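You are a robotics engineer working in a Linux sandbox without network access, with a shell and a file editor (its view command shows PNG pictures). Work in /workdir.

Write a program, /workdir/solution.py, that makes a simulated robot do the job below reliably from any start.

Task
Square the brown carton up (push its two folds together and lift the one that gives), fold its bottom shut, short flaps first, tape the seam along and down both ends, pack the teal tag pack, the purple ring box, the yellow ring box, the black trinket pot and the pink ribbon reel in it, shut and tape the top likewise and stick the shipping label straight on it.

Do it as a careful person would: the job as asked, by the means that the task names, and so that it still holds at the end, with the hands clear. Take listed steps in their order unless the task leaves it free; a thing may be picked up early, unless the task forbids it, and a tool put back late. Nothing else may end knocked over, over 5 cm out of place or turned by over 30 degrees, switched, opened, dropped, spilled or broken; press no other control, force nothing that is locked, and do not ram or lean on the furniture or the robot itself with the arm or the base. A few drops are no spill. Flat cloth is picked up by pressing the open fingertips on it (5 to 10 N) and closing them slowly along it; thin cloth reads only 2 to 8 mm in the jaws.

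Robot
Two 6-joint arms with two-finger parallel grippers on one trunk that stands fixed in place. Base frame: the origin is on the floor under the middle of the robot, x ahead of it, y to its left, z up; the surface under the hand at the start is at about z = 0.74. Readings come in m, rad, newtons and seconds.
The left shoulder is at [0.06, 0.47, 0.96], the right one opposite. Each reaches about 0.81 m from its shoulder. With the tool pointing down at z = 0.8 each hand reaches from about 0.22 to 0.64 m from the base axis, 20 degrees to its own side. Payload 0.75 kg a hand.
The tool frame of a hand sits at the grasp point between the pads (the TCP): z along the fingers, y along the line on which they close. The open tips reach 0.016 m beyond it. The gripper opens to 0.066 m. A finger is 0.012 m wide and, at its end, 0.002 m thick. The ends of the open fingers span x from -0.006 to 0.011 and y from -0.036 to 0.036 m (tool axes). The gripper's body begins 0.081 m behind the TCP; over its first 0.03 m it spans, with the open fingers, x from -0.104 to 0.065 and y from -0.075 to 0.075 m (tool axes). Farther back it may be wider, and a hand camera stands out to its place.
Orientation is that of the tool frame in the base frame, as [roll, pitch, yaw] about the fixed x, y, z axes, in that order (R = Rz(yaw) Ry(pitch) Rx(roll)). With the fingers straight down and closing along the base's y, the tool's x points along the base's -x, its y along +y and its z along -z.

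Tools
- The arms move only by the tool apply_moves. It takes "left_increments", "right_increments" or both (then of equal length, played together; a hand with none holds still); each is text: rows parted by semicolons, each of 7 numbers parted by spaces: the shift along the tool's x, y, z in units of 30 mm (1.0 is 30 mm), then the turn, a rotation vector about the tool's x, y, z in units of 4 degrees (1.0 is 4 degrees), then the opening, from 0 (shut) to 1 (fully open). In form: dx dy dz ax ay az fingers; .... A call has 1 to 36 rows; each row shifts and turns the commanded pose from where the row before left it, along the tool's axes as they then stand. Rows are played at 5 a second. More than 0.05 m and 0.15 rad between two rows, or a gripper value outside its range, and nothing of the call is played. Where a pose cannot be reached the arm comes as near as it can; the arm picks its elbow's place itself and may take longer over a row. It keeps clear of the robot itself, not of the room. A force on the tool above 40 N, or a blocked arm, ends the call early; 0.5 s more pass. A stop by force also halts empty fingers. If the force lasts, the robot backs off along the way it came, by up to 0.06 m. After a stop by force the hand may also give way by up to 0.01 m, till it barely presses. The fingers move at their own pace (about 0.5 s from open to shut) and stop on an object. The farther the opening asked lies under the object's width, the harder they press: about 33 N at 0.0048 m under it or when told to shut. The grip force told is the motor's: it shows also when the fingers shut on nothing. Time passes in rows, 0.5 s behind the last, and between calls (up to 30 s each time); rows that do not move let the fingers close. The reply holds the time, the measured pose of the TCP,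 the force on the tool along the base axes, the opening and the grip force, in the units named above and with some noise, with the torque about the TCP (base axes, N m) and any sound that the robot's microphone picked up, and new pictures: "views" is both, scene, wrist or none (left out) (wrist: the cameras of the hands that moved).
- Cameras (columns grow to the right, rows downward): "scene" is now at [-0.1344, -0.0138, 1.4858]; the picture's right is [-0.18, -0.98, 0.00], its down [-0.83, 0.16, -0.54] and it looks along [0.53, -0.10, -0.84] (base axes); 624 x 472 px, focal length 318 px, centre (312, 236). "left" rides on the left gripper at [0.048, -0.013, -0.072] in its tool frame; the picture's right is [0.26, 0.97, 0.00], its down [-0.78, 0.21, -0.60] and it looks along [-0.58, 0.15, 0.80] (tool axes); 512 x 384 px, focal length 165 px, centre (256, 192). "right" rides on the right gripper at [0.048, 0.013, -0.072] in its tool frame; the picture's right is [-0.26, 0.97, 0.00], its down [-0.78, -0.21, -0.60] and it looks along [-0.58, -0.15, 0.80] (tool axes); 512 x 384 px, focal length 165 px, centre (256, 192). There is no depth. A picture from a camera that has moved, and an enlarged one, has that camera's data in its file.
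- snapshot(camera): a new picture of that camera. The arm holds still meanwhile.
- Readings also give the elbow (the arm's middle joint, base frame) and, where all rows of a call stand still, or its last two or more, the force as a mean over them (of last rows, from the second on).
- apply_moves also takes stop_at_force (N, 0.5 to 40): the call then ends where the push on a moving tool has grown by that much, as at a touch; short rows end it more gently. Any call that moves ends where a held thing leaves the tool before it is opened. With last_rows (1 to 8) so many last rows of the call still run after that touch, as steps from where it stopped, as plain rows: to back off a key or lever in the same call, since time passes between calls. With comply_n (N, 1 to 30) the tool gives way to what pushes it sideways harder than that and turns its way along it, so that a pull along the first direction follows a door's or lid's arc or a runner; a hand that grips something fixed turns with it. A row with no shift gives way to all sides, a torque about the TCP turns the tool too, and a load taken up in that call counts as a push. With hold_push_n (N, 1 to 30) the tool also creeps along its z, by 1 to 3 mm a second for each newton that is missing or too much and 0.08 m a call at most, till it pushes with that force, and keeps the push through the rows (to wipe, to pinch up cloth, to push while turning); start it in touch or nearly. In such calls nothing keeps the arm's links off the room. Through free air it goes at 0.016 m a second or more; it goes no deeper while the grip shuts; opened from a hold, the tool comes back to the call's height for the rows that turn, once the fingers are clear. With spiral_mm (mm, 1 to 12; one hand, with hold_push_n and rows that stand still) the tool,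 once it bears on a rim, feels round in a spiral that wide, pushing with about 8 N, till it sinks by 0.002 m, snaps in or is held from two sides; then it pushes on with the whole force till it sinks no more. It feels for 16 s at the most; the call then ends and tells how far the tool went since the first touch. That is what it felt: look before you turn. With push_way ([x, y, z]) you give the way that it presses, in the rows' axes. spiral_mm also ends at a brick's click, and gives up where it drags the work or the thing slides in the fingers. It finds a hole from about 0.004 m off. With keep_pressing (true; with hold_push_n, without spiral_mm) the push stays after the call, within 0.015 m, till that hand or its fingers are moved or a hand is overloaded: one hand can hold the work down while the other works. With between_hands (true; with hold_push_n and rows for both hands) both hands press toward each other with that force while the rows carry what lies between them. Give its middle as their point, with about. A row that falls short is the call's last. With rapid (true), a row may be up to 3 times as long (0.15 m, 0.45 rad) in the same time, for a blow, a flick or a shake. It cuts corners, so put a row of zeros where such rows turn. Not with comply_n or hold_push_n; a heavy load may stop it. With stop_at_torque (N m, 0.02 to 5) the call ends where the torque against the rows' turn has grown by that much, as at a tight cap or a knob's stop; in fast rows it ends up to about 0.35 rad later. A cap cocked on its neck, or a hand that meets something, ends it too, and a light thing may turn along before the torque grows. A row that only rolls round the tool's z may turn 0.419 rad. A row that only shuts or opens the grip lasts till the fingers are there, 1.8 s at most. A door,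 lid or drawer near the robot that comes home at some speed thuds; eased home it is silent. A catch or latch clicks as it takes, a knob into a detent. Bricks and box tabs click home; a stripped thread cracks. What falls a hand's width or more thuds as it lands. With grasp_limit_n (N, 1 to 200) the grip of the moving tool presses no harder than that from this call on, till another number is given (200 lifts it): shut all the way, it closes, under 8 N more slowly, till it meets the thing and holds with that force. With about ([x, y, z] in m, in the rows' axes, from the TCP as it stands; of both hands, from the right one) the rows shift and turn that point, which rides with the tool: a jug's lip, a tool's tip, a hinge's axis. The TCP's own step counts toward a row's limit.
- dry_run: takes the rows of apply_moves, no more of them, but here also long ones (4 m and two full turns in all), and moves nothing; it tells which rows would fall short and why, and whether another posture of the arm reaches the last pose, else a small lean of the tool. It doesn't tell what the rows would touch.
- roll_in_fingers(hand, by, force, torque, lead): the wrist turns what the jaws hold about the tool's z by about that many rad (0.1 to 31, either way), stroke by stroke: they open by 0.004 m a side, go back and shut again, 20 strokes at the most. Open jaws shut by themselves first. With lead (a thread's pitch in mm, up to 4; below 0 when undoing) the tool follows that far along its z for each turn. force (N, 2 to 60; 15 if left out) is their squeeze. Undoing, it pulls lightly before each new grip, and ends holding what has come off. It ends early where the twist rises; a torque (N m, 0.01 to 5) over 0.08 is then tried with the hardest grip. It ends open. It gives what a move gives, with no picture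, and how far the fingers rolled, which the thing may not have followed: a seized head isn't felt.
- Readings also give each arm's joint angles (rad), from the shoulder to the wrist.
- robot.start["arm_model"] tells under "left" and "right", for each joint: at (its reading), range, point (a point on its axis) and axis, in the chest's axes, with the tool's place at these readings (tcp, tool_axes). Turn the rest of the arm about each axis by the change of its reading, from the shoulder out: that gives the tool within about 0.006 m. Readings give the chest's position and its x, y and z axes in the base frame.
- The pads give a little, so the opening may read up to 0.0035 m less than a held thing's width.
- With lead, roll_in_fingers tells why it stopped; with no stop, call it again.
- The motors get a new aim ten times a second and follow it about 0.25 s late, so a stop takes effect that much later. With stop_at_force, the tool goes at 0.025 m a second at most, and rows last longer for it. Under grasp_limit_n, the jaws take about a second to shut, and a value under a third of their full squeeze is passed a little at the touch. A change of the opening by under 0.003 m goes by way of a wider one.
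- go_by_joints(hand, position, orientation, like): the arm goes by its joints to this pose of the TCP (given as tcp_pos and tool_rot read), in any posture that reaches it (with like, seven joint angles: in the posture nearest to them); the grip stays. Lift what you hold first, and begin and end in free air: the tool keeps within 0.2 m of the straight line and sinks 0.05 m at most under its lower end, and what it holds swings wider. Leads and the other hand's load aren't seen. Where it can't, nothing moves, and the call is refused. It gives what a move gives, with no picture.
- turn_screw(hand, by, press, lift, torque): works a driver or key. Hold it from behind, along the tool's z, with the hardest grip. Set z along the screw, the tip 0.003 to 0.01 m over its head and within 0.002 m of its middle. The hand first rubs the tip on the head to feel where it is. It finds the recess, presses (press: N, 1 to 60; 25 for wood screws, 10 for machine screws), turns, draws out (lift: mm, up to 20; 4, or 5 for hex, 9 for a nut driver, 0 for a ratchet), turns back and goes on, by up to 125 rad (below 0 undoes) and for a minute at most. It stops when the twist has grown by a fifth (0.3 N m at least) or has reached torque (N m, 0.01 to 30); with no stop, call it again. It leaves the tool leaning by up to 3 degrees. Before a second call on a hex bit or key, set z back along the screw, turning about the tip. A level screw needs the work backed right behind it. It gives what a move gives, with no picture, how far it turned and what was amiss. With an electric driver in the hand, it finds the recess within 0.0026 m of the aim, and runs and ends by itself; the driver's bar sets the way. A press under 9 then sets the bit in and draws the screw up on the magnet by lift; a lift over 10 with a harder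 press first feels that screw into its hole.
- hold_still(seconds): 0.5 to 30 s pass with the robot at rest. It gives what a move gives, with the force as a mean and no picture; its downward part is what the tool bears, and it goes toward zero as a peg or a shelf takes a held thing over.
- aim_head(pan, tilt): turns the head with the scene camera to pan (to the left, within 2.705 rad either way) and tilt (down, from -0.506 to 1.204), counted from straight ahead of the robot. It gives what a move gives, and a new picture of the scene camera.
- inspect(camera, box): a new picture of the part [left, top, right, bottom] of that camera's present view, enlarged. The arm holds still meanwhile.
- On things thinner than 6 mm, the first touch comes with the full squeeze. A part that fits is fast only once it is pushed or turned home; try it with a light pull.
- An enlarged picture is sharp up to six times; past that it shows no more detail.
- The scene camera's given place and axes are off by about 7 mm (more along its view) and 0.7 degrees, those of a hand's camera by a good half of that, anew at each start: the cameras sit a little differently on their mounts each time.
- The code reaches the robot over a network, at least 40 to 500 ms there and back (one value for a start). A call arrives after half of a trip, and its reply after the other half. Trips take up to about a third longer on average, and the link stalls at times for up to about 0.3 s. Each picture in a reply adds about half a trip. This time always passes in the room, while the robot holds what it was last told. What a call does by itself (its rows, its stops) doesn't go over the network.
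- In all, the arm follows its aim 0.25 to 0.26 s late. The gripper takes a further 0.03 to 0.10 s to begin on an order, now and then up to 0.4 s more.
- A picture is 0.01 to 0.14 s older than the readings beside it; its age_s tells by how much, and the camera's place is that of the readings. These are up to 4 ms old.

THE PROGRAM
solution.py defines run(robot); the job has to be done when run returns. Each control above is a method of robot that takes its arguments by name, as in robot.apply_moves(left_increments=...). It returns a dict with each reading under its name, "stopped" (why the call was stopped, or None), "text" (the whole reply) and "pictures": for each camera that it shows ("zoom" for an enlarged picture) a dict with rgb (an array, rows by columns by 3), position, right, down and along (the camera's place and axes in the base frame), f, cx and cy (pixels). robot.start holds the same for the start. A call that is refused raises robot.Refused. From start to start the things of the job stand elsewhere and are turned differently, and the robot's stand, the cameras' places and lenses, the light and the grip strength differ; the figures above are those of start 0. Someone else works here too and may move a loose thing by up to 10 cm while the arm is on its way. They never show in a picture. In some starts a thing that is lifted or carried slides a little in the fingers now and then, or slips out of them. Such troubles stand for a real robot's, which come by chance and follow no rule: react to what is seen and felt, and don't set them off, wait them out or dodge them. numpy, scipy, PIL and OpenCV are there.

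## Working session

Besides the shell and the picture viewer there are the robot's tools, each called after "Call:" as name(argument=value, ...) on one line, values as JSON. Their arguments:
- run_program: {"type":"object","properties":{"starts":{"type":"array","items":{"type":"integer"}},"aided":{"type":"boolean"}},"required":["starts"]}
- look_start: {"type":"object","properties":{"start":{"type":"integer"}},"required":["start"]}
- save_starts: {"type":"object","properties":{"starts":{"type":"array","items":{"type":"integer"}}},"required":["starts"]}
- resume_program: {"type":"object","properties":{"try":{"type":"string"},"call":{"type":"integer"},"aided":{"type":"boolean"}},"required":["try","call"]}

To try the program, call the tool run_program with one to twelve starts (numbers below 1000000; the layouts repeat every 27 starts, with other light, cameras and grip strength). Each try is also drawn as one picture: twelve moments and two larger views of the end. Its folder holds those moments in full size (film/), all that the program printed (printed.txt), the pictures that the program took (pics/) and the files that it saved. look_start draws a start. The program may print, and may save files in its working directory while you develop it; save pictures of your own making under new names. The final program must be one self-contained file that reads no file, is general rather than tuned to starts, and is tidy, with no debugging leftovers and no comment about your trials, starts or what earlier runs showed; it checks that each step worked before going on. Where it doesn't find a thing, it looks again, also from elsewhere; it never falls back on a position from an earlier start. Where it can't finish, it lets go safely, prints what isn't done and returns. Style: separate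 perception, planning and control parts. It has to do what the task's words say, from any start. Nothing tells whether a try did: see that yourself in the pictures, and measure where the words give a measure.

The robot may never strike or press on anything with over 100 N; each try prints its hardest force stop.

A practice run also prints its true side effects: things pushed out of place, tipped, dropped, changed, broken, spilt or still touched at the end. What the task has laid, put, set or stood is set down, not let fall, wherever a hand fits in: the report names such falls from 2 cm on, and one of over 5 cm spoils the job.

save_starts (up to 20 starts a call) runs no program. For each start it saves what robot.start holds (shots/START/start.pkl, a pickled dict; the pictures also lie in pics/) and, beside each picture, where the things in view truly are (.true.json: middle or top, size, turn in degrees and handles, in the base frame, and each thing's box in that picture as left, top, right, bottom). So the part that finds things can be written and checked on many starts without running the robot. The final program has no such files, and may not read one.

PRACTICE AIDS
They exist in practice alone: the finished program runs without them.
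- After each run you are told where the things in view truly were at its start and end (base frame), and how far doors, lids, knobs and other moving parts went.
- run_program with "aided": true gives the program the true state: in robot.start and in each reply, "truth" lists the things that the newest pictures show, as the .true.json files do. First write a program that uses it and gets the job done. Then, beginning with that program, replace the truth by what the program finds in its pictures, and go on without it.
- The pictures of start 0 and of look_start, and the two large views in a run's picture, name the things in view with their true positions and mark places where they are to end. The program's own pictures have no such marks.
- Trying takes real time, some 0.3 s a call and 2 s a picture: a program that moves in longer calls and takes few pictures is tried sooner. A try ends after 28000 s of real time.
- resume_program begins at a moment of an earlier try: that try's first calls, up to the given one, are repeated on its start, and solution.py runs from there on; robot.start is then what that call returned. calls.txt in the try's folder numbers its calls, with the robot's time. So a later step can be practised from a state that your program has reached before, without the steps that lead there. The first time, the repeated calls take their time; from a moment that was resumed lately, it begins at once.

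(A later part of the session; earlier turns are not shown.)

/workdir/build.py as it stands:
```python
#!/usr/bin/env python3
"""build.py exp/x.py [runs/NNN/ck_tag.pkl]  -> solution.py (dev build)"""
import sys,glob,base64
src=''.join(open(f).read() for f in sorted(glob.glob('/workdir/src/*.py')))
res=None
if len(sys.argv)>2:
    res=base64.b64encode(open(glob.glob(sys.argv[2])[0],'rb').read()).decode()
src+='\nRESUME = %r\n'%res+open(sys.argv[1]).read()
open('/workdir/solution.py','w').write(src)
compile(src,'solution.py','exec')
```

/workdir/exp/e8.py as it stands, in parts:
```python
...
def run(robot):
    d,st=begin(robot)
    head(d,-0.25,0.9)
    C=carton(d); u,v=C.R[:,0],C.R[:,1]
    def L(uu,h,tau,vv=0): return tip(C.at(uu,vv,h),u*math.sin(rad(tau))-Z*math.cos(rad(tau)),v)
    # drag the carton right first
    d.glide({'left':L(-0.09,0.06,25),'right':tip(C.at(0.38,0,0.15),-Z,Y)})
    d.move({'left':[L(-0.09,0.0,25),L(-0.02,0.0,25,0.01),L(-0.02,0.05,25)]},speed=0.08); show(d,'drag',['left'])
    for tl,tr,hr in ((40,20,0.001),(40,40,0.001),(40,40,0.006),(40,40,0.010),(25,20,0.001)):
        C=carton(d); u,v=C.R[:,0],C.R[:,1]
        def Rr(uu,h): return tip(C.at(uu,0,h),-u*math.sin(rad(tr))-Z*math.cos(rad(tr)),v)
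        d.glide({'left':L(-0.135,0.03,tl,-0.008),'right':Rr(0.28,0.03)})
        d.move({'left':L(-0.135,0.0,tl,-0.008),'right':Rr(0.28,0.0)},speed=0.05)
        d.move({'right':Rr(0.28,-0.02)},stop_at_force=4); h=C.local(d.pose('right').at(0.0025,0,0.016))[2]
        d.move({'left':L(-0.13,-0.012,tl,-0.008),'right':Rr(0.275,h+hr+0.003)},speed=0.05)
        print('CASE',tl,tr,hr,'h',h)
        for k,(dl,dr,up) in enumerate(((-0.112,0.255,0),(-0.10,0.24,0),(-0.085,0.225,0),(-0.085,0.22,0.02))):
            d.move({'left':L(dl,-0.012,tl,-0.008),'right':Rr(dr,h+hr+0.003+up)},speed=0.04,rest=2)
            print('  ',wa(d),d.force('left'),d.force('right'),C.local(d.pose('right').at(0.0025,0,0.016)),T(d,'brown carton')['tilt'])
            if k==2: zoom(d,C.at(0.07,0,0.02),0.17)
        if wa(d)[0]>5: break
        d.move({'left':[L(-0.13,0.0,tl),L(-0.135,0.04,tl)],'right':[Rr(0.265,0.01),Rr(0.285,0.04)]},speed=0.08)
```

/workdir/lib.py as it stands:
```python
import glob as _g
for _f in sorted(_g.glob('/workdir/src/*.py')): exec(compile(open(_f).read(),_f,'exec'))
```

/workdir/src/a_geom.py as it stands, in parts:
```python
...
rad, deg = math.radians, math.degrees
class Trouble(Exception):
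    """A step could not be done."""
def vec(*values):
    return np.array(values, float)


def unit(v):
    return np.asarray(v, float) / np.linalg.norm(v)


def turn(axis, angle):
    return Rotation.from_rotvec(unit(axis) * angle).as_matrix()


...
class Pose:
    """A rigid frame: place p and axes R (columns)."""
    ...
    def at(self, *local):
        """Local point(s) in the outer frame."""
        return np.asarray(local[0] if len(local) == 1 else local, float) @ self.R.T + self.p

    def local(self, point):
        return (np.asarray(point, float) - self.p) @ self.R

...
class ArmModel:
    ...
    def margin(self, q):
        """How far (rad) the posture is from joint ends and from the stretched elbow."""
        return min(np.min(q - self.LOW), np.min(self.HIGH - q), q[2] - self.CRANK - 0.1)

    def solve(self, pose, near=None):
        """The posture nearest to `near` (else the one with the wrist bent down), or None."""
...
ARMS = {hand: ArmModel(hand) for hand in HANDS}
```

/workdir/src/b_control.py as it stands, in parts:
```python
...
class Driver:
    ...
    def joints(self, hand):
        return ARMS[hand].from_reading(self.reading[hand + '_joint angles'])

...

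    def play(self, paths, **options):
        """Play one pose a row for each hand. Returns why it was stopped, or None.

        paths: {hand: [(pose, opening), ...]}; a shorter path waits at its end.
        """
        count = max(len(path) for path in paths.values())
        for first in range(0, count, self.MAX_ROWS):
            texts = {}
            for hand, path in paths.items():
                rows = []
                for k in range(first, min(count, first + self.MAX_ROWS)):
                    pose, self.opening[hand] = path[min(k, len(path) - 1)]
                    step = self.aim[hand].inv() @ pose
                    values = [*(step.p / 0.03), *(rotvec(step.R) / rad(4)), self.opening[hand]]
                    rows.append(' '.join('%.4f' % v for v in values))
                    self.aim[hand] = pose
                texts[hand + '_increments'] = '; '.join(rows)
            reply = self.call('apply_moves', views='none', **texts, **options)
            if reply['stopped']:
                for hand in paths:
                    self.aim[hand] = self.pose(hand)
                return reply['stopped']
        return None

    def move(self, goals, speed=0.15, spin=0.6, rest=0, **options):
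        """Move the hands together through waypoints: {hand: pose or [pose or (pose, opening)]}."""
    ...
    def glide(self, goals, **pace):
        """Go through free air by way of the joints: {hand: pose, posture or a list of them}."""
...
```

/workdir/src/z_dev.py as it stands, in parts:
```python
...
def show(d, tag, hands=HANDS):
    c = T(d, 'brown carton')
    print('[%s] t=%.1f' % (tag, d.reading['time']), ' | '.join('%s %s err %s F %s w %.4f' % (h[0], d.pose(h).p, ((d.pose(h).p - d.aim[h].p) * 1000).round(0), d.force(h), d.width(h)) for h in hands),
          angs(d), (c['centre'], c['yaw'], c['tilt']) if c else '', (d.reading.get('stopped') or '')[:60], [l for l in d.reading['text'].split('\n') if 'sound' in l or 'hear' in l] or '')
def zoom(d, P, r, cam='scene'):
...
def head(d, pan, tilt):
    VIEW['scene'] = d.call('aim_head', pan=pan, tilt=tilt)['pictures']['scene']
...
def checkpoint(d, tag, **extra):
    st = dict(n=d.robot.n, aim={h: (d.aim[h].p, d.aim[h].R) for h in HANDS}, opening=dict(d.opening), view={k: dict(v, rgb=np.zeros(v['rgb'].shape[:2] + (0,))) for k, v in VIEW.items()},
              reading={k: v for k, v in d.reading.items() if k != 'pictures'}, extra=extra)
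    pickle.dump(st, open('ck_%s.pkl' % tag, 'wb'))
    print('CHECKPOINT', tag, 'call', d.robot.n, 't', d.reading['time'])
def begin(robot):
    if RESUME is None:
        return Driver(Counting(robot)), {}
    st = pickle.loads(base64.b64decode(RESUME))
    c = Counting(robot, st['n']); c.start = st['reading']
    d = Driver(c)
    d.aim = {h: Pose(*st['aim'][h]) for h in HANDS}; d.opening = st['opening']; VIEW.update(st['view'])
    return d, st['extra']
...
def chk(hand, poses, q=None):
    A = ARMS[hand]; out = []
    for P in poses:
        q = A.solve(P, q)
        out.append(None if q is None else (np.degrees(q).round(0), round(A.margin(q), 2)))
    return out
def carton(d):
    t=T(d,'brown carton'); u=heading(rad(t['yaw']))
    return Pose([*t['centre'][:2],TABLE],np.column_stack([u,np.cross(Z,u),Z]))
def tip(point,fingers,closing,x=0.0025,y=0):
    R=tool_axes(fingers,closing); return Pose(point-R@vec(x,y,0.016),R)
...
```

Call:
run_program(starts=[0], aided=true)

```text
start 0: the program crashed; ended at 7 s after 4 calls; force stops 0; side effects: carton left is still touched; picture: runs/014_start0/film.png
truly, at the start (base frame, m): brown carton middle [0.386, -0.152, 0.742], turned -96.0 degrees; teal tag pack middle [0.49, 0.112, 0.76], turned -90.0 degrees; brown carton inside top [0.346, -0.148, 0.818], turned -96.0 degrees; purple ring box middle [0.319, 0.162, 0.768], turned -90.0 degrees; yellow ring box middle [0.319, 0.062, 0.768], turned -90.0 degrees; black trinket pot middle [0.406, 0.162, 0.771], turned -90.0 degrees; pink ribbon reel middle [0.406, 0.062, 0.761], turned -90.0 degrees; shipping label middle [0.627, 0.111, 0.815], turned -84.0 degrees; black work board middle [0.404, 0.112, 0.744], turned -90.0 degrees; brown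 carton left wall middle [0.389, -0.117, 0.748], turned to 2.0 degrees (shut 90.0, open 0.0); brown carton back wall middle [0.37, -0.301, 0.751], turned to 178.0 degrees (shut 90.0, open 0.0); brown carton front bottom flap middle [0.302, -0.143, 0.742], turned to 0.0 degrees (shut 90.0, open 0.0); brown carton left bottom flap middle [0.31, -0.109, 0.748], turned to 0.0 degrees (shut 90.0, open 0.0); brown carton back bottom flap middle [0.286, -0.292, 0.751], turned to 0.0 degrees (shut 90.0, open 0.0); brown carton front top flap middle [0.469, -0.161, 0.742], turned to 0.0 degrees (shut 90.0, open 0.0); brown carton left top flap middle [0.469, -0.126, 0.748], turned to 0.0 degrees (shut 90.0, open 0.0)
truly, at the end (base frame, m): brown carton middle [0.387, -0.182, 0.742], turned -101.0 degrees; teal tag pack middle [0.49, 0.112, 0.76], turned -90.0 degrees; brown carton inside top [0.348, -0.175, 0.818], turned -101.0 degrees; purple ring box middle [0.319, 0.162, 0.768], turned -90.0 degrees; yellow ring box middle [0.319, 0.062, 0.768], turned -90.0 degrees; black trinket pot middle [0.406, 0.162, 0.771], turned -90.0 degrees; pink ribbon reel middle [0.406, 0.062, 0.761], turned -90.0 degrees; shipping label middle [0.627, 0.111, 0.815], turned -84.0 degrees; brown carton left wall middle [0.394, -0.148, 0.748], turned to 2.0 degrees (shut 90.0, open 0.0); brown carton left top flap middle [0.472, -0.164, 0.748], turned to 0.0 degrees (shut 90.0, open 0.0); brown carton left bottom flap middle [0.315, -0.132, 0.748], turned to 0.0 degrees (shut 90.0, open 0.0); brown carton front top flap middle [0.469, -0.199, 0.742], turned to 0.1 degrees (shut 90.0, open 0.0); brown carton front bottom flap middle [0.305, -0.166, 0.742], turned to 0.0 degrees (shut 90.0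, open 0.0); black work board middle [0.404, 0.112, 0.744], turned -90.0 degrees; red tape gun middle [0.499, -0.544, 0.769], turned 0.0 degrees; brown carton right wall middle [0.351, -0.364, 0.744], turned to 2.0 degrees (shut 90.0, open 0.0)
truly, parts that move: brown carton left wall turns from 90 (shut) to 0 (open) degrees: 2 at the start, 2 to 2 on the way, 2 at the end; brown carton back wall turns from 90 (shut) to 0 (open) degrees: 178 at the start, 178 to 178 on the way, 178 at the end; brown carton front bottom flap turns from 90 (shut) to 0 (open) degrees: 0 at the start, 0 to 0 on the way, 0 at the end; brown carton left bottom flap turns from 90 (shut) to 0 (open) degrees: 0 at the start, 0 to 0 on the way, 0 at the end; brown carton back bottom flap turns from 90 (shut) to 0 (open) degrees: 0 at the start, 0 to 0 on the way, 0 at the end; brown carton front top flap turns from 90 (shut) to 0 (open) degrees: 0 at the start, 0 to 0.1 on the way, 0.1 at the end; brown carton left top flap turns from 90 (shut) to 0 (open) degrees: 0 at the start, 0 to 0 on the way, 0 at the end; brown carton right wall turns from 90 (shut) to 0 (open) degrees: 2 at the start, 2 to 2 on the way, 2 at the end
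[drag] t=6.8 l [ 0.4066 -0.0944  0.7625] err [ 18.  33. -43.] F [-4.5  7.1  5. ] w 0.0656 lw=2 bw=178 ([0.387, -0.182, 0.742], -101.0, 0)  
Traceback (most recent call last):
  File "solution.py", line 389, in run
    d.glide({'left':L(-0.135,0.03,tl,-0.008),'right':Rr(0.28,0.03)})
    ~~~~~~~^^^^^^^^^^^^^^^^^^^^^^^^^^^^^^^^^^^^^^^^^^^^^^^^^^^^^^^^^
  File "solution.py", line 295, in glide
    return self.play(paths)
           ~~~~~~~~~^^^^^^^
  File "solution.py", line 213, in play
    reply = self.call('apply_moves', views='none', **texts, **options)
  File "solution.py", line 191, in call
    reply = getattr(self.robot, name)(**arguments)
  File "solution.py", line 330, in g
    return f(**k)
Refused: row 1 steps farther than a row can; nothing moved
```

```bash
cd /workdir; python3 - <<'EOF'
s=open('/workdir/src/b_control.py').read()
s=s.replace("""        count = max(len(path) for path in paths.values())
""","""        count = max(len(path) for path in paths.values())
        for hand, path in paths.items():
            self.check_reach(hand, [pose for pose, _ in path])
""")
s=s.replace("""    def play(self""","""    def check_reach(self, hand, poses):
        q = self.joints(hand)
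        for pose in poses:
            q = ARMS[hand].solve(pose, q)
            if q is None or ARMS[hand].margin(q) < -0.06:
                raise Trouble('the %s hand cannot reach %s %s' % (hand, pose, q))

    def play(self""")
open('/workdir/src/b_control.py','w').write(s)
s=open('/workdir/exp/e8.py').read()
a=s.index("    # drag"); b=s.index("    for tl,tr")
s=s[:a]+"    d.glide({'left':L(-0.135,0.1,30),'right':tip(C.at(0.28,0,0.12),-Z-u*0.2,v)})\n"+s[b:]
s=s.replace("((40,20,0.001),(40,40,0.001),(40,40,0.006),(40,40,0.010),(25,20,0.001))","((35,15,0.001),(35,30,0.001),(35,30,0.006),(35,30,0.010),(20,20,0.001))")
s=s.replace("-0.008","0")
open('/workdir/exp/e8.py','w').write(s)
from lib import *
C=Pose([0.434,-0.064,0.74],turn(Z,rad(-61))); u,v=C.R[:,0],C.R[:,1]
for tr in (15,30,40): print(chk('right',[tip(C.at(0.28,0,0),-u*math.sin(rad(tr))-Z*math.cos(rad(tr)),v)]))
EOF
./build.py exp/e8.py
```

```text
[(array([12., 55., 61., 15., 69., 66.]), np.float64(0.26))]
[(array([ 7., 62., 52., 28., 80., 59.]), np.float64(0.14))]
[(array([ 4., 68., 44., 36., 88., 57.]), np.float64(0.03))]
```

Call:
run_program(starts=[4], aided=true)

```text
start 4: the program ran to its end; ended at 74 s after 52 calls; force stops 9, the hardest at 42 N; side effects: tape gun was pushed out of place; picture: runs/015_start4/film.png
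truly, at the start (base frame, m): brown carton middle [0.434, -0.064, 0.742], turned -61.0 degrees; teal tag pack middle [0.496, 0.209, 0.76], turned -91.0 degrees; brown carton inside top [0.4, -0.083, 0.818], turned -61.0 degrees; purple ring box middle [0.326, 0.261, 0.768], turned -91.0 degrees; yellow ring box middle [0.324, 0.161, 0.768], turned -91.0 degrees; black trinket pot middle [0.413, 0.26, 0.771], turned -91.0 degrees; pink ribbon reel middle [0.411, 0.16, 0.761], turned -91.0 degrees; shipping label middle [0.644, 0.182, 0.815], turned -69.0 degrees; brown carton left bottom flap middle [0.347, -0.072, 0.748], turned to 0.0 degrees (shut 90.0, open 0.0); brown carton front bottom flap middle [0.361, -0.105, 0.742], turned to 0.0 degrees (shut 90.0, open 0.0); brown carton left wall middle [0.417, -0.033, 0.748], turned to 2.0 degrees (shut 90.0, open 0.0); black work board middle [0.41, 0.21, 0.744], turned -91.0 degrees; brown carton back bottom flap middle [0.435, -0.235, 0.751], turned to 0.0 degrees (shut 90.0, open 0.0); brown carton left top flap middle [0.487, 0.006, 0.748], turned to 0.0 degrees (shut 90.0, open 0.0); brown carton back wall middle [0.508, -0.194, 0.751], turned to 178.0 degrees (shut 90.0, open 0.0); brown carton front top flap middle [0.507, -0.023, 0.742], turned to 0.0 degrees (shut 90.0, open 0.0)
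truly, at the end (base frame, m): brown carton middle [0.49, -0.137, 0.742], turned -72.0 degrees; teal tag pack middle [0.496, 0.209, 0.76], turned -91.0 degrees; brown carton inside top [0.453, -0.15, 0.818], turned -72.0 degrees; purple ring box middle [0.326, 0.261, 0.768], turned -91.0 degrees; yellow ring box middle [0.324, 0.161, 0.768], turned -91.0 degrees; black trinket pot middle [0.413, 0.26, 0.771], turned -91.0 degrees; pink ribbon reel middle [0.411, 0.16, 0.761], turned -91.0 degrees; shipping label middle [0.644, 0.182, 0.815], turned -69.0 degrees; brown carton left wall middle [0.479, -0.104, 0.748], turned to 2.0 degrees (shut 90.0, open 0.0); brown carton right wall middle [0.548, -0.313, 0.744], turned to 2.0 degrees (shut 90.0, open 0.0); brown carton left bottom flap middle [0.403, -0.129, 0.748], turned to -0.1 degrees (shut 90.0, open 0.0); red tape gun middle [0.445, -0.486, 0.769], turned -7.0 degrees; brown carton right top flap middle [0.624, -0.288, 0.744], turned to -0.0 degrees (shut 90.0, open 0.0); brown carton left top flap middle [0.555, -0.079, 0.748], turned to 0.0 degrees (shut 90.0, open 0.0); brown carton right bottom flap middle [0.472, -0.338, 0.744], turned to 0.1 degrees (shut 90.0, open 0.0); brown carton back wall middle [0.537, -0.28, 0.751], turned to 178.0 degrees (shut 90.0, open 0.0)
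truly, parts that move: brown carton left bottom flap turns from 90 (shut) to 0 (open) degrees: 0 at the start, -0.1 to 0 on the way, -0.1 at the end; brown carton front bottom flap turns from 90 (shut) to 0 (open) degrees: 0 at the start, 0 to 0.3 on the way, 0.2 at the end; brown carton left wall turns from 90 (shut) to 0 (open) degrees: 2 at the start, 2 to 2.1 on the way, 2 at the end; brown carton back bottom flap turns from 90 (shut) to 0 (open) degrees: 0 at the start, 0 to 0.1 on the way, 0 at the end; brown carton left top flap turns from 90 (shut) to 0 (open) degrees: 0 at the start, 0 to 0 on the way, 0 at the end; brown carton back wall turns from 90 (shut) to 0 (open) degrees: 178 at the start, 177.9 to 178 on the way, 178 at the end; brown carton front top flap turns from 90 (shut) to 0 (open) degrees: 0 at the start, 0 to 0.2 on the way, 0.2 at the end; brown carton back top flap turns from 90 (shut) to 0 (open) degrees: 0 at the start, 0 to 0.1 on the way, 0.1 at the end
CASE 35 15 0.001 h 0.00020728438794925808
   [2.0] [-1.  -1.3  0.2] [0.2 0.7 0.4] [ 0.2699 -0.004  -0.0001] 0
   [2.0] [0.6 1.6 1.2] [-4.4 -2.   0.1] [ 0.2757 -0.0063  0.0002] 0
   [2.0] [ 1.6 -0.7  2.7] [ 1.5 -0.1  1.4] [ 0.2884 -0.0063  0.0004] 0
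   [2.0] [-0.5  0.4  0.5] [ 0.2  0.  -0.2] [ 0.2906 -0.0101  0.0145] 2
CASE 35 30 0.001 h 0.01600603264826772
   [2.0] [ 1.7 -2.8 -0.4] [-4.9 -1.   1.2] [ 0.2659 -0.0033  0.0133] 0
   [2.0] [-3.8  8.  15.8] [ 5.6  0.3 -1.8] [ 0.2457 -0.0005  0.0127] 0
   [2.0] [-5.1  8.6 16.4] [ 7.1  0.4 -2.2] [ 0.232  -0.0009  0.0124] 0
   [2.0] [-3.6  7.  16.1] [ 6.1  0.9 -2.8] [ 0.2244 -0.0005  0.0313] 0
CASE 35 30 0.006 h 0.0003282575913785557
   [2.0] [ 1.5 -0.4  2.5] [-7.6  0.4  1.7] [ 0.2629 -0.0024  0.0043] 0
   [2.1] [-9.8 18.9 22.3] [11.7 -8.3 -1. ] [ 0.2774 -0.0074  0.0003] 0
   [2.0] [-0.7  1.7  2.9] [ 0.2 -0.4  1. ] [ 0.2887 -0.0113  0.0013] 0
   [2.0] [-1.5  1.4  3.6] [-1.9 -1.6  0.9] [ 0.2901 -0.013   0.0188] 2
CASE 35 30 0.01 h 0.00018052965279169442
   [2.0] [-8.8 11.9 12.1] [ 9.2 -2.7 -0.2] [ 0.263  -0.0022  0.0083] 0
   [2.0] [-14.   21.7  19. ] [ 8.4 -7.2  2. ] [ 0.2643 -0.0032  0.0123] 0
   [2.0] [ 4.8 -5.5  0.2] [-5.2 -0.4  1.4] [ 0.2612 -0.0037  0.0138] 0
   [2.0] [-6.4 12.6 16.1] [ 1.1 -0.7 -2.3] [ 0.2256 -0.0044  0.0233] 0
CASE 20 20 0.001 h 0.0008050335069462733
   [2.0] [-6.2  8.9  9.8] [ 6.9 -1.1  0. ] [ 0.2578 -0.001   0.0002] 0
   [2.0] [-12.8  20.3  15.8] [10.6 -7.1 -1.5] [ 0.2647 -0.003   0.0005] 0
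   [2.1] [-15.2  26.2  18.9] [  9.1 -13.7  -3.1] [ 0.2756 -0.0077  0.0005] 0
   [2.1] [-13.1  24.2  19.1] [ 10.  -14.5  -1.6] [ 0.2758 -0.0081  0.0195] 3
```

```bash
cd /workdir
cat >> src/z_dev.py <<'EOF'
def lean(hand, point, tau):
    """finger direction leaning tau degrees away from the shoulder"""
    r = unit((point - ARMS[hand].shoulder) * vec(1, 1, 0))
    return r * math.sin(rad(tau)) - Z * math.cos(rad(tau)), np.cross(Z, r)
EOF
cat > exp/e9.py <<'EOF'
def run(robot):
    d,st=begin(robot)
    head(d,-0.15,0.9)
    C=carton(d); u,v=C.R[:,0],C.R[:,1]
    def L(uu,vv,h,tau=22): p=C.at(uu,vv,h); return tip(p,*lean('left',p,tau))
    def Rr(uu,vv,h,tau=25): return tip(C.at(uu,vv,h),v*math.sin(rad(tau))-Z*math.cos(rad(tau)),-u,x=-0.006)
    d.opening['right']=0
    d.glide({'left':L(-0.06,0,0.06),'right':Rr(0.14,-0.135,0.05)})
    d.move({'left':L(-0.06,0,-0.012),'right':Rr(0.14,-0.135,0.012)},speed=0.08); show(d,'pin')
    d.move({'right':Rr(0.14,-0.135,-0.02)},stop_at_force=4); h=C.local(d.pose('right').at(-0.006,0,0.016))[2]; print('h',h)
    d.move({'right':Rr(0.14,-0.135,h+0.007)}); show(d,'up',['right']); print(C.local(d.pose('right').at(-0.006,0,0.016)))
    d.move({'right':Rr(0.14,-0.108,h+0.007)},speed=0.04); show(d,'in',['right']); print(C.local(d.pose('right').at(-0.006,0,0.016)))
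    def arc(th,r=0.06): return Rr(0.14,-0.045-r*math.cos(rad(th)),h+0.007+r*math.sin(rad(th)))
    d.move({'right':[arc(t) for t in (8,16,24)]},speed=0.04); show(d,'arc',['right'])
    zoom(d,C.at(0.1,-0.05,0.02),0.12)
    d.move({'right':[arc(t,0.05) for t in (35,50,65,80)]},speed=0.06); show(d,'arc',['right'])
    d.move({'right':[Rr(0.14,-0.10,0.04),Rr(0.14,-0.10,0.02)]},speed=0.06); show(d,'back',['right'])
    zoom(d,C.at(0.1,-0.05,0.02),0.12)
    d.move({'right':[Rr(0.14,-0.075,0.015),Rr(0.14,-0.075,-0.015)]},speed=0.06); show(d,'pin',['right'])
    d.move({'left':[L(-0.06,0,0.03),L(-0.13,-0.02,0.03),L(-0.13,-0.02,0.01)]})
    d.move({'left':L(-0.13,-0.02,-0.02)},stop_at_force=4); hl=C.local(d.pose('left').at(0.0025,0,0.016))[2]; print('hl',hl)
    checkpoint(d,'pinned',C=(C.p,C.R),hl=hl)
    d.move({'left':L(-0.108,-0.02,hl)},speed=0.04); show(d,'push')
    for th in (6,12,20,30):
        d.move({'left':L(0.11-0.215*math.cos(rad(th)),-0.02,hl+0.215*math.sin(rad(th)))},speed=0.05); show(d,'lift%d'%th)
    zoom(d,C.at(0.07,0,0.04),0.18)
    d.move({'left':[L(-0.12,-0.02,0.04),L(-0.14,-0.02,0.04)]},speed=0.06,rest=3); show(d,'release',['left'])
    d.move({'right':[Rr(0.14,-0.08,0.02),Rr(0.14,-0.14,0.03),Rr(0.14,-0.14,0.1)]},speed=0.08,rest=3); show(d,'release',['right'])
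    zoom(d,C.at(0.07,0,0.04),0.18)
    checkpoint(d,'cracked')
EOF
./build.py exp/e9.py
```

```text
(no output)
```

Call:
run_program(starts=[7], aided=true)

```text
start 7: the program ran to its end; ended at 39 s after 23 calls; force stops 1, the hardest at 47 N; side effects: none; picture: runs/016_start7/film.png
truly, at the start (base frame, m): brown carton middle [0.419, -0.052, 0.742], turned -85.0 degrees; teal tag pack middle [0.54, 0.212, 0.76], turned -90.0 degrees; brown carton inside top [0.379, -0.055, 0.818], turned -85.0 degrees; purple ring box middle [0.369, 0.262, 0.768], turned -90.0 degrees; yellow ring box middle [0.369, 0.162, 0.768], turned -90.0 degrees; black trinket pot middle [0.456, 0.262, 0.771], turned -90.0 degrees; pink ribbon reel middle [0.456, 0.162, 0.761], turned -90.0 degrees; shipping label middle [0.66, 0.194, 0.815], turned -89.0 degrees; brown carton left bottom flap middle [0.336, -0.023, 0.748], turned to 0.0 degrees (shut 90.0, open 0.0); brown carton front bottom flap middle [0.335, -0.058, 0.742], turned to 0.0 degrees (shut 90.0, open 0.0); black work board middle [0.454, 0.212, 0.744], turned -90.0 degrees; brown carton left wall middle [0.416, -0.017, 0.748], turned to 2.0 degrees (shut 90.0, open 0.0); brown carton back bottom flap middle [0.347, -0.208, 0.751], turned to 0.0 degrees (shut 90.0, open 0.0); brown carton back wall middle [0.431, -0.201, 0.751], turned to 178.0 degrees (shut 90.0, open 0.0); brown carton left top flap middle [0.496, -0.01, 0.748], turned to 0.0 degrees (shut 90.0, open 0.0); brown carton front top flap middle [0.502, -0.045, 0.742], turned to 0.0 degrees (shut 90.0, open 0.0)
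truly, at the end (base frame, m): brown carton middle [0.428, -0.044, 0.742], turned -78.0 degrees; teal tag pack middle [0.54, 0.212, 0.76], turned -90.0 degrees; brown carton inside top [0.389, -0.053, 0.818], turned -78.0 degrees; purple ring box middle [0.369, 0.262, 0.768], turned -90.0 degrees; yellow ring box middle [0.369, 0.162, 0.768], turned -90.0 degrees; black trinket pot middle [0.456, 0.262, 0.771], turned -90.0 degrees; pink ribbon reel middle [0.456, 0.162, 0.761], turned -90.0 degrees; shipping label middle [0.66, 0.194, 0.815], turned -89.0 degrees; brown carton left wall middle [0.421, -0.01, 0.748], turned to 2.0 degrees (shut 90.0, open 0.0); brown carton left bottom flap middle [0.342, -0.027, 0.748], turned to 0.3 degrees (shut 90.0, open 0.0); brown carton back bottom flap middle [0.377, -0.208, 0.751], turned to 0.5 degrees (shut 90.0, open 0.0); brown carton left top flap middle [0.499, 0.007, 0.748], turned to 0.0 degrees (shut 90.0, open 0.0); brown carton right bottom flap middle [0.388, -0.242, 0.744], turned to -0.1 degrees (shut 90.0, open 0.0); black work board middle [0.454, 0.212, 0.744], turned -90.0 degrees; brown carton front bottom flap middle [0.346, -0.062, 0.742], turned to 0.0 degrees (shut 90.0, open 0.0); brown carton front top flap middle [0.51, -0.027, 0.742], turned to 0.1 degrees (shut 90.0, open 0.0)
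truly, parts that move: brown carton left bottom flap turns from 90 (shut) to 0 (open) degrees: 0 at the start, 0 to 0.3 on the way, 0.3 at the end; brown carton front bottom flap turns from 90 (shut) to 0 (open) degrees: 0 at the start, 0 to 0.1 on the way, 0 at the end; brown carton left wall turns from 90 (shut) to 0 (open) degrees: 2 at the start, 2 to 2 on the way, 2 at the end; brown carton back bottom flap turns from 90 (shut) to 0 (open) degrees: 0 at the start, 0 to 0.5 on the way, 0.5 at the end; brown carton back wall turns from 90 (shut) to 0 (open) degrees: 178 at the start, 178 to 178 on the way, 178 at the end; brown carton left top flap turns from 90 (shut) to 0 (open) degrees: 0 at the start, 0 to 0 on the way, 0 at the end; brown carton front top flap turns from 90 (shut) to 0 (open) degrees: 0 at the start, 0 to 0.1 on the way, 0.1 at the end; brown carton back top flap turns from 90 (shut) to 0 (open) degrees: 0 at the start, 0 to 0 on the way, 0 at the end
.9] w 0.0660 | r [ 0.2887 -0.2011  0.7699] err [4. 3. 6.] F [0.7 0.9 2.6] w 0.0000 lw=2 bw=178 ([0.422, -0.057, 0.742], -85.0, 0)  
h 0.006941290476256912
[up] t=8.5 r [ 0.2845 -0.2047  0.762 ] err [-0. -0. -4.] F [ 1.9  2.  -2.2] w 0.0000 lw=2 bw=178 ([0.422, -0.057, 0.742], -85.0, 0)  
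[ 0.1405 -0.1351  0.01  ]
[in] t=10.2 r [ 0.3067 -0.203   0.7661] err [-5. -1.  0.] F [-3.1 -1.7  1.1] w 0.0000 lw=2 bw=178 ([0.425, -0.055, 0.742], -83.0, 0)  
[ 0.1406 -0.1129  0.0141]
[arc] t=12.1 r [ 0.3141 -0.2055  0.7825] err [-6. -4. -8.] F [-0.7 -0.5 -3.5] w 0.0000 lw=2 bw=178 ([0.425, -0.055, 0.742], -83.0, 0)  
[arc] t=14.9 r [ 0.3587 -0.1995  0.8089] err [-7. -2. -6.] F [-1.7 -1.  -1.6] w 0.0000 lw=2 bw=178 ([0.425, -0.055, 0.742], -83.0, 0)  
[back] t=17.3 r [ 0.3211 -0.2008  0.7741] err [2. 0. 2.] F [0.1 1.1 1.6] w 0.0000 lw=2 bw=178 ([0.425, -0.055, 0.742], -83.0, 0)  
[pin] t=19.7 r [ 0.3491 -0.196   0.7708] err [0. 0. 0.] F [0.5 0.1 2. ] w 0.0003 lw=2 bw=178 ([0.436, -0.038, 0.742], -77.0, 0) stopped in row 6 (right hand): the force on the tool passed  
hl 0.010596906865852018
CHECKPOINT pinned call 14 t 24.0
[push] t=25.5 l [0.3906 0.0608 0.7683] err [3. 4. 2.] F [-1.8  3.1  1.4] w 0.0661 | r [ 0.349  -0.196   0.7709] err [-0.  0.  0.] F [ 0.2 -0.4  0.4] w 0.0002 lw=2 bw=178 ([0.436, -0.038, 0.742], -77.0, 0)  
[lift6] t=26.9 l [0.3885 0.0611 0.7771] err [  1.   9. -12.] F [-0.5 -0.4 -1.9] w 0.0661 | r [ 0.349  -0.196   0.7709] err [-0.  0.  0.] F [ 0.3 -0.2  0.4] w 0.0002 lw=2 bw=178 ([0.436, -0.038, 0.742], -77.0, 0)  
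[lift12] t=28.3 l [0.3896 0.0575 0.7983] err [  2.   8. -13.] F [ 0.8 -0.2 -2.2] w 0.0661 | r [ 0.349  -0.196   0.7709] err [-0.  0.  0.] F [-1.4 -0.6  1.3] w 0.0002 lw=2 bw=178 ([0.436, -0.038, 0.742], -77.0, 0)  
[lift20] t=29.7 l [0.3896 0.049  0.8278] err [  1.   8. -12.] F [ 0.6  0.7 -2.1] w 0.0661 | r [ 0.349  -0.196   0.7709] err [-0.  0.  0.] F [0.1 0.4 1.3] w 0.0002 lw=2 bw=178 ([0.436, -0.038, 0.742], -77.0, 0)  
[lift30] t=31.2 l [0.3928 0.033  0.8599] err [  3.   8. -14.] F [ 1.4 -1.8 -2.1] w 0.0661 | r [ 0.349  -0.196   0.7709] err [-0.  0.  0.] F [-0.1  0.7  1.2] w 0.0002 bw=178 lw=2 ([0.436, -0.038, 0.742], -77.0, 0)  
[release] t=34.9 l [0.3844 0.0895 0.7892] err [-0.  1. -7.] F [ 2.6 -3.1 -2. ] w 0.0661 lw=2 bw=178 ([0.436, -0.038, 0.742], -77.0, 0)  
[release] t=38.3 r [ 0.2785 -0.2097  0.8464] err [-1. -5. -6.] F [ 0.2 -1.4 -2.1] w 0.0002 lw=2 bw=178 ([0.428, -0.044, 0.742], -78.0, 0)  
CHECKPOINT cracked call 23 t 38.3
```

```bash
cd /workdir && ls && ls exp runs && wc -l src/*.py
```

```text
build.py
exp
lib.py
mont.py
pics
runs
shots
solution.py
src
start0
tmp
tr.py
vt.py
exp:
e1.py
e2.py
e3.py
e4.py
e5.py
e6.py
e7.py
e8.py
e9.py

runs:
002_start1
003_start0
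004_start0
005_start0
006_start0
007_start0
008_start0
009_start0
010_start0
011_start0
012_start0
013_start0
014_start0
015_start4
016_start7
  156 src/a_geom.py
  148 src/b_control.py
   82 src/z_dev.py
  386 total
```

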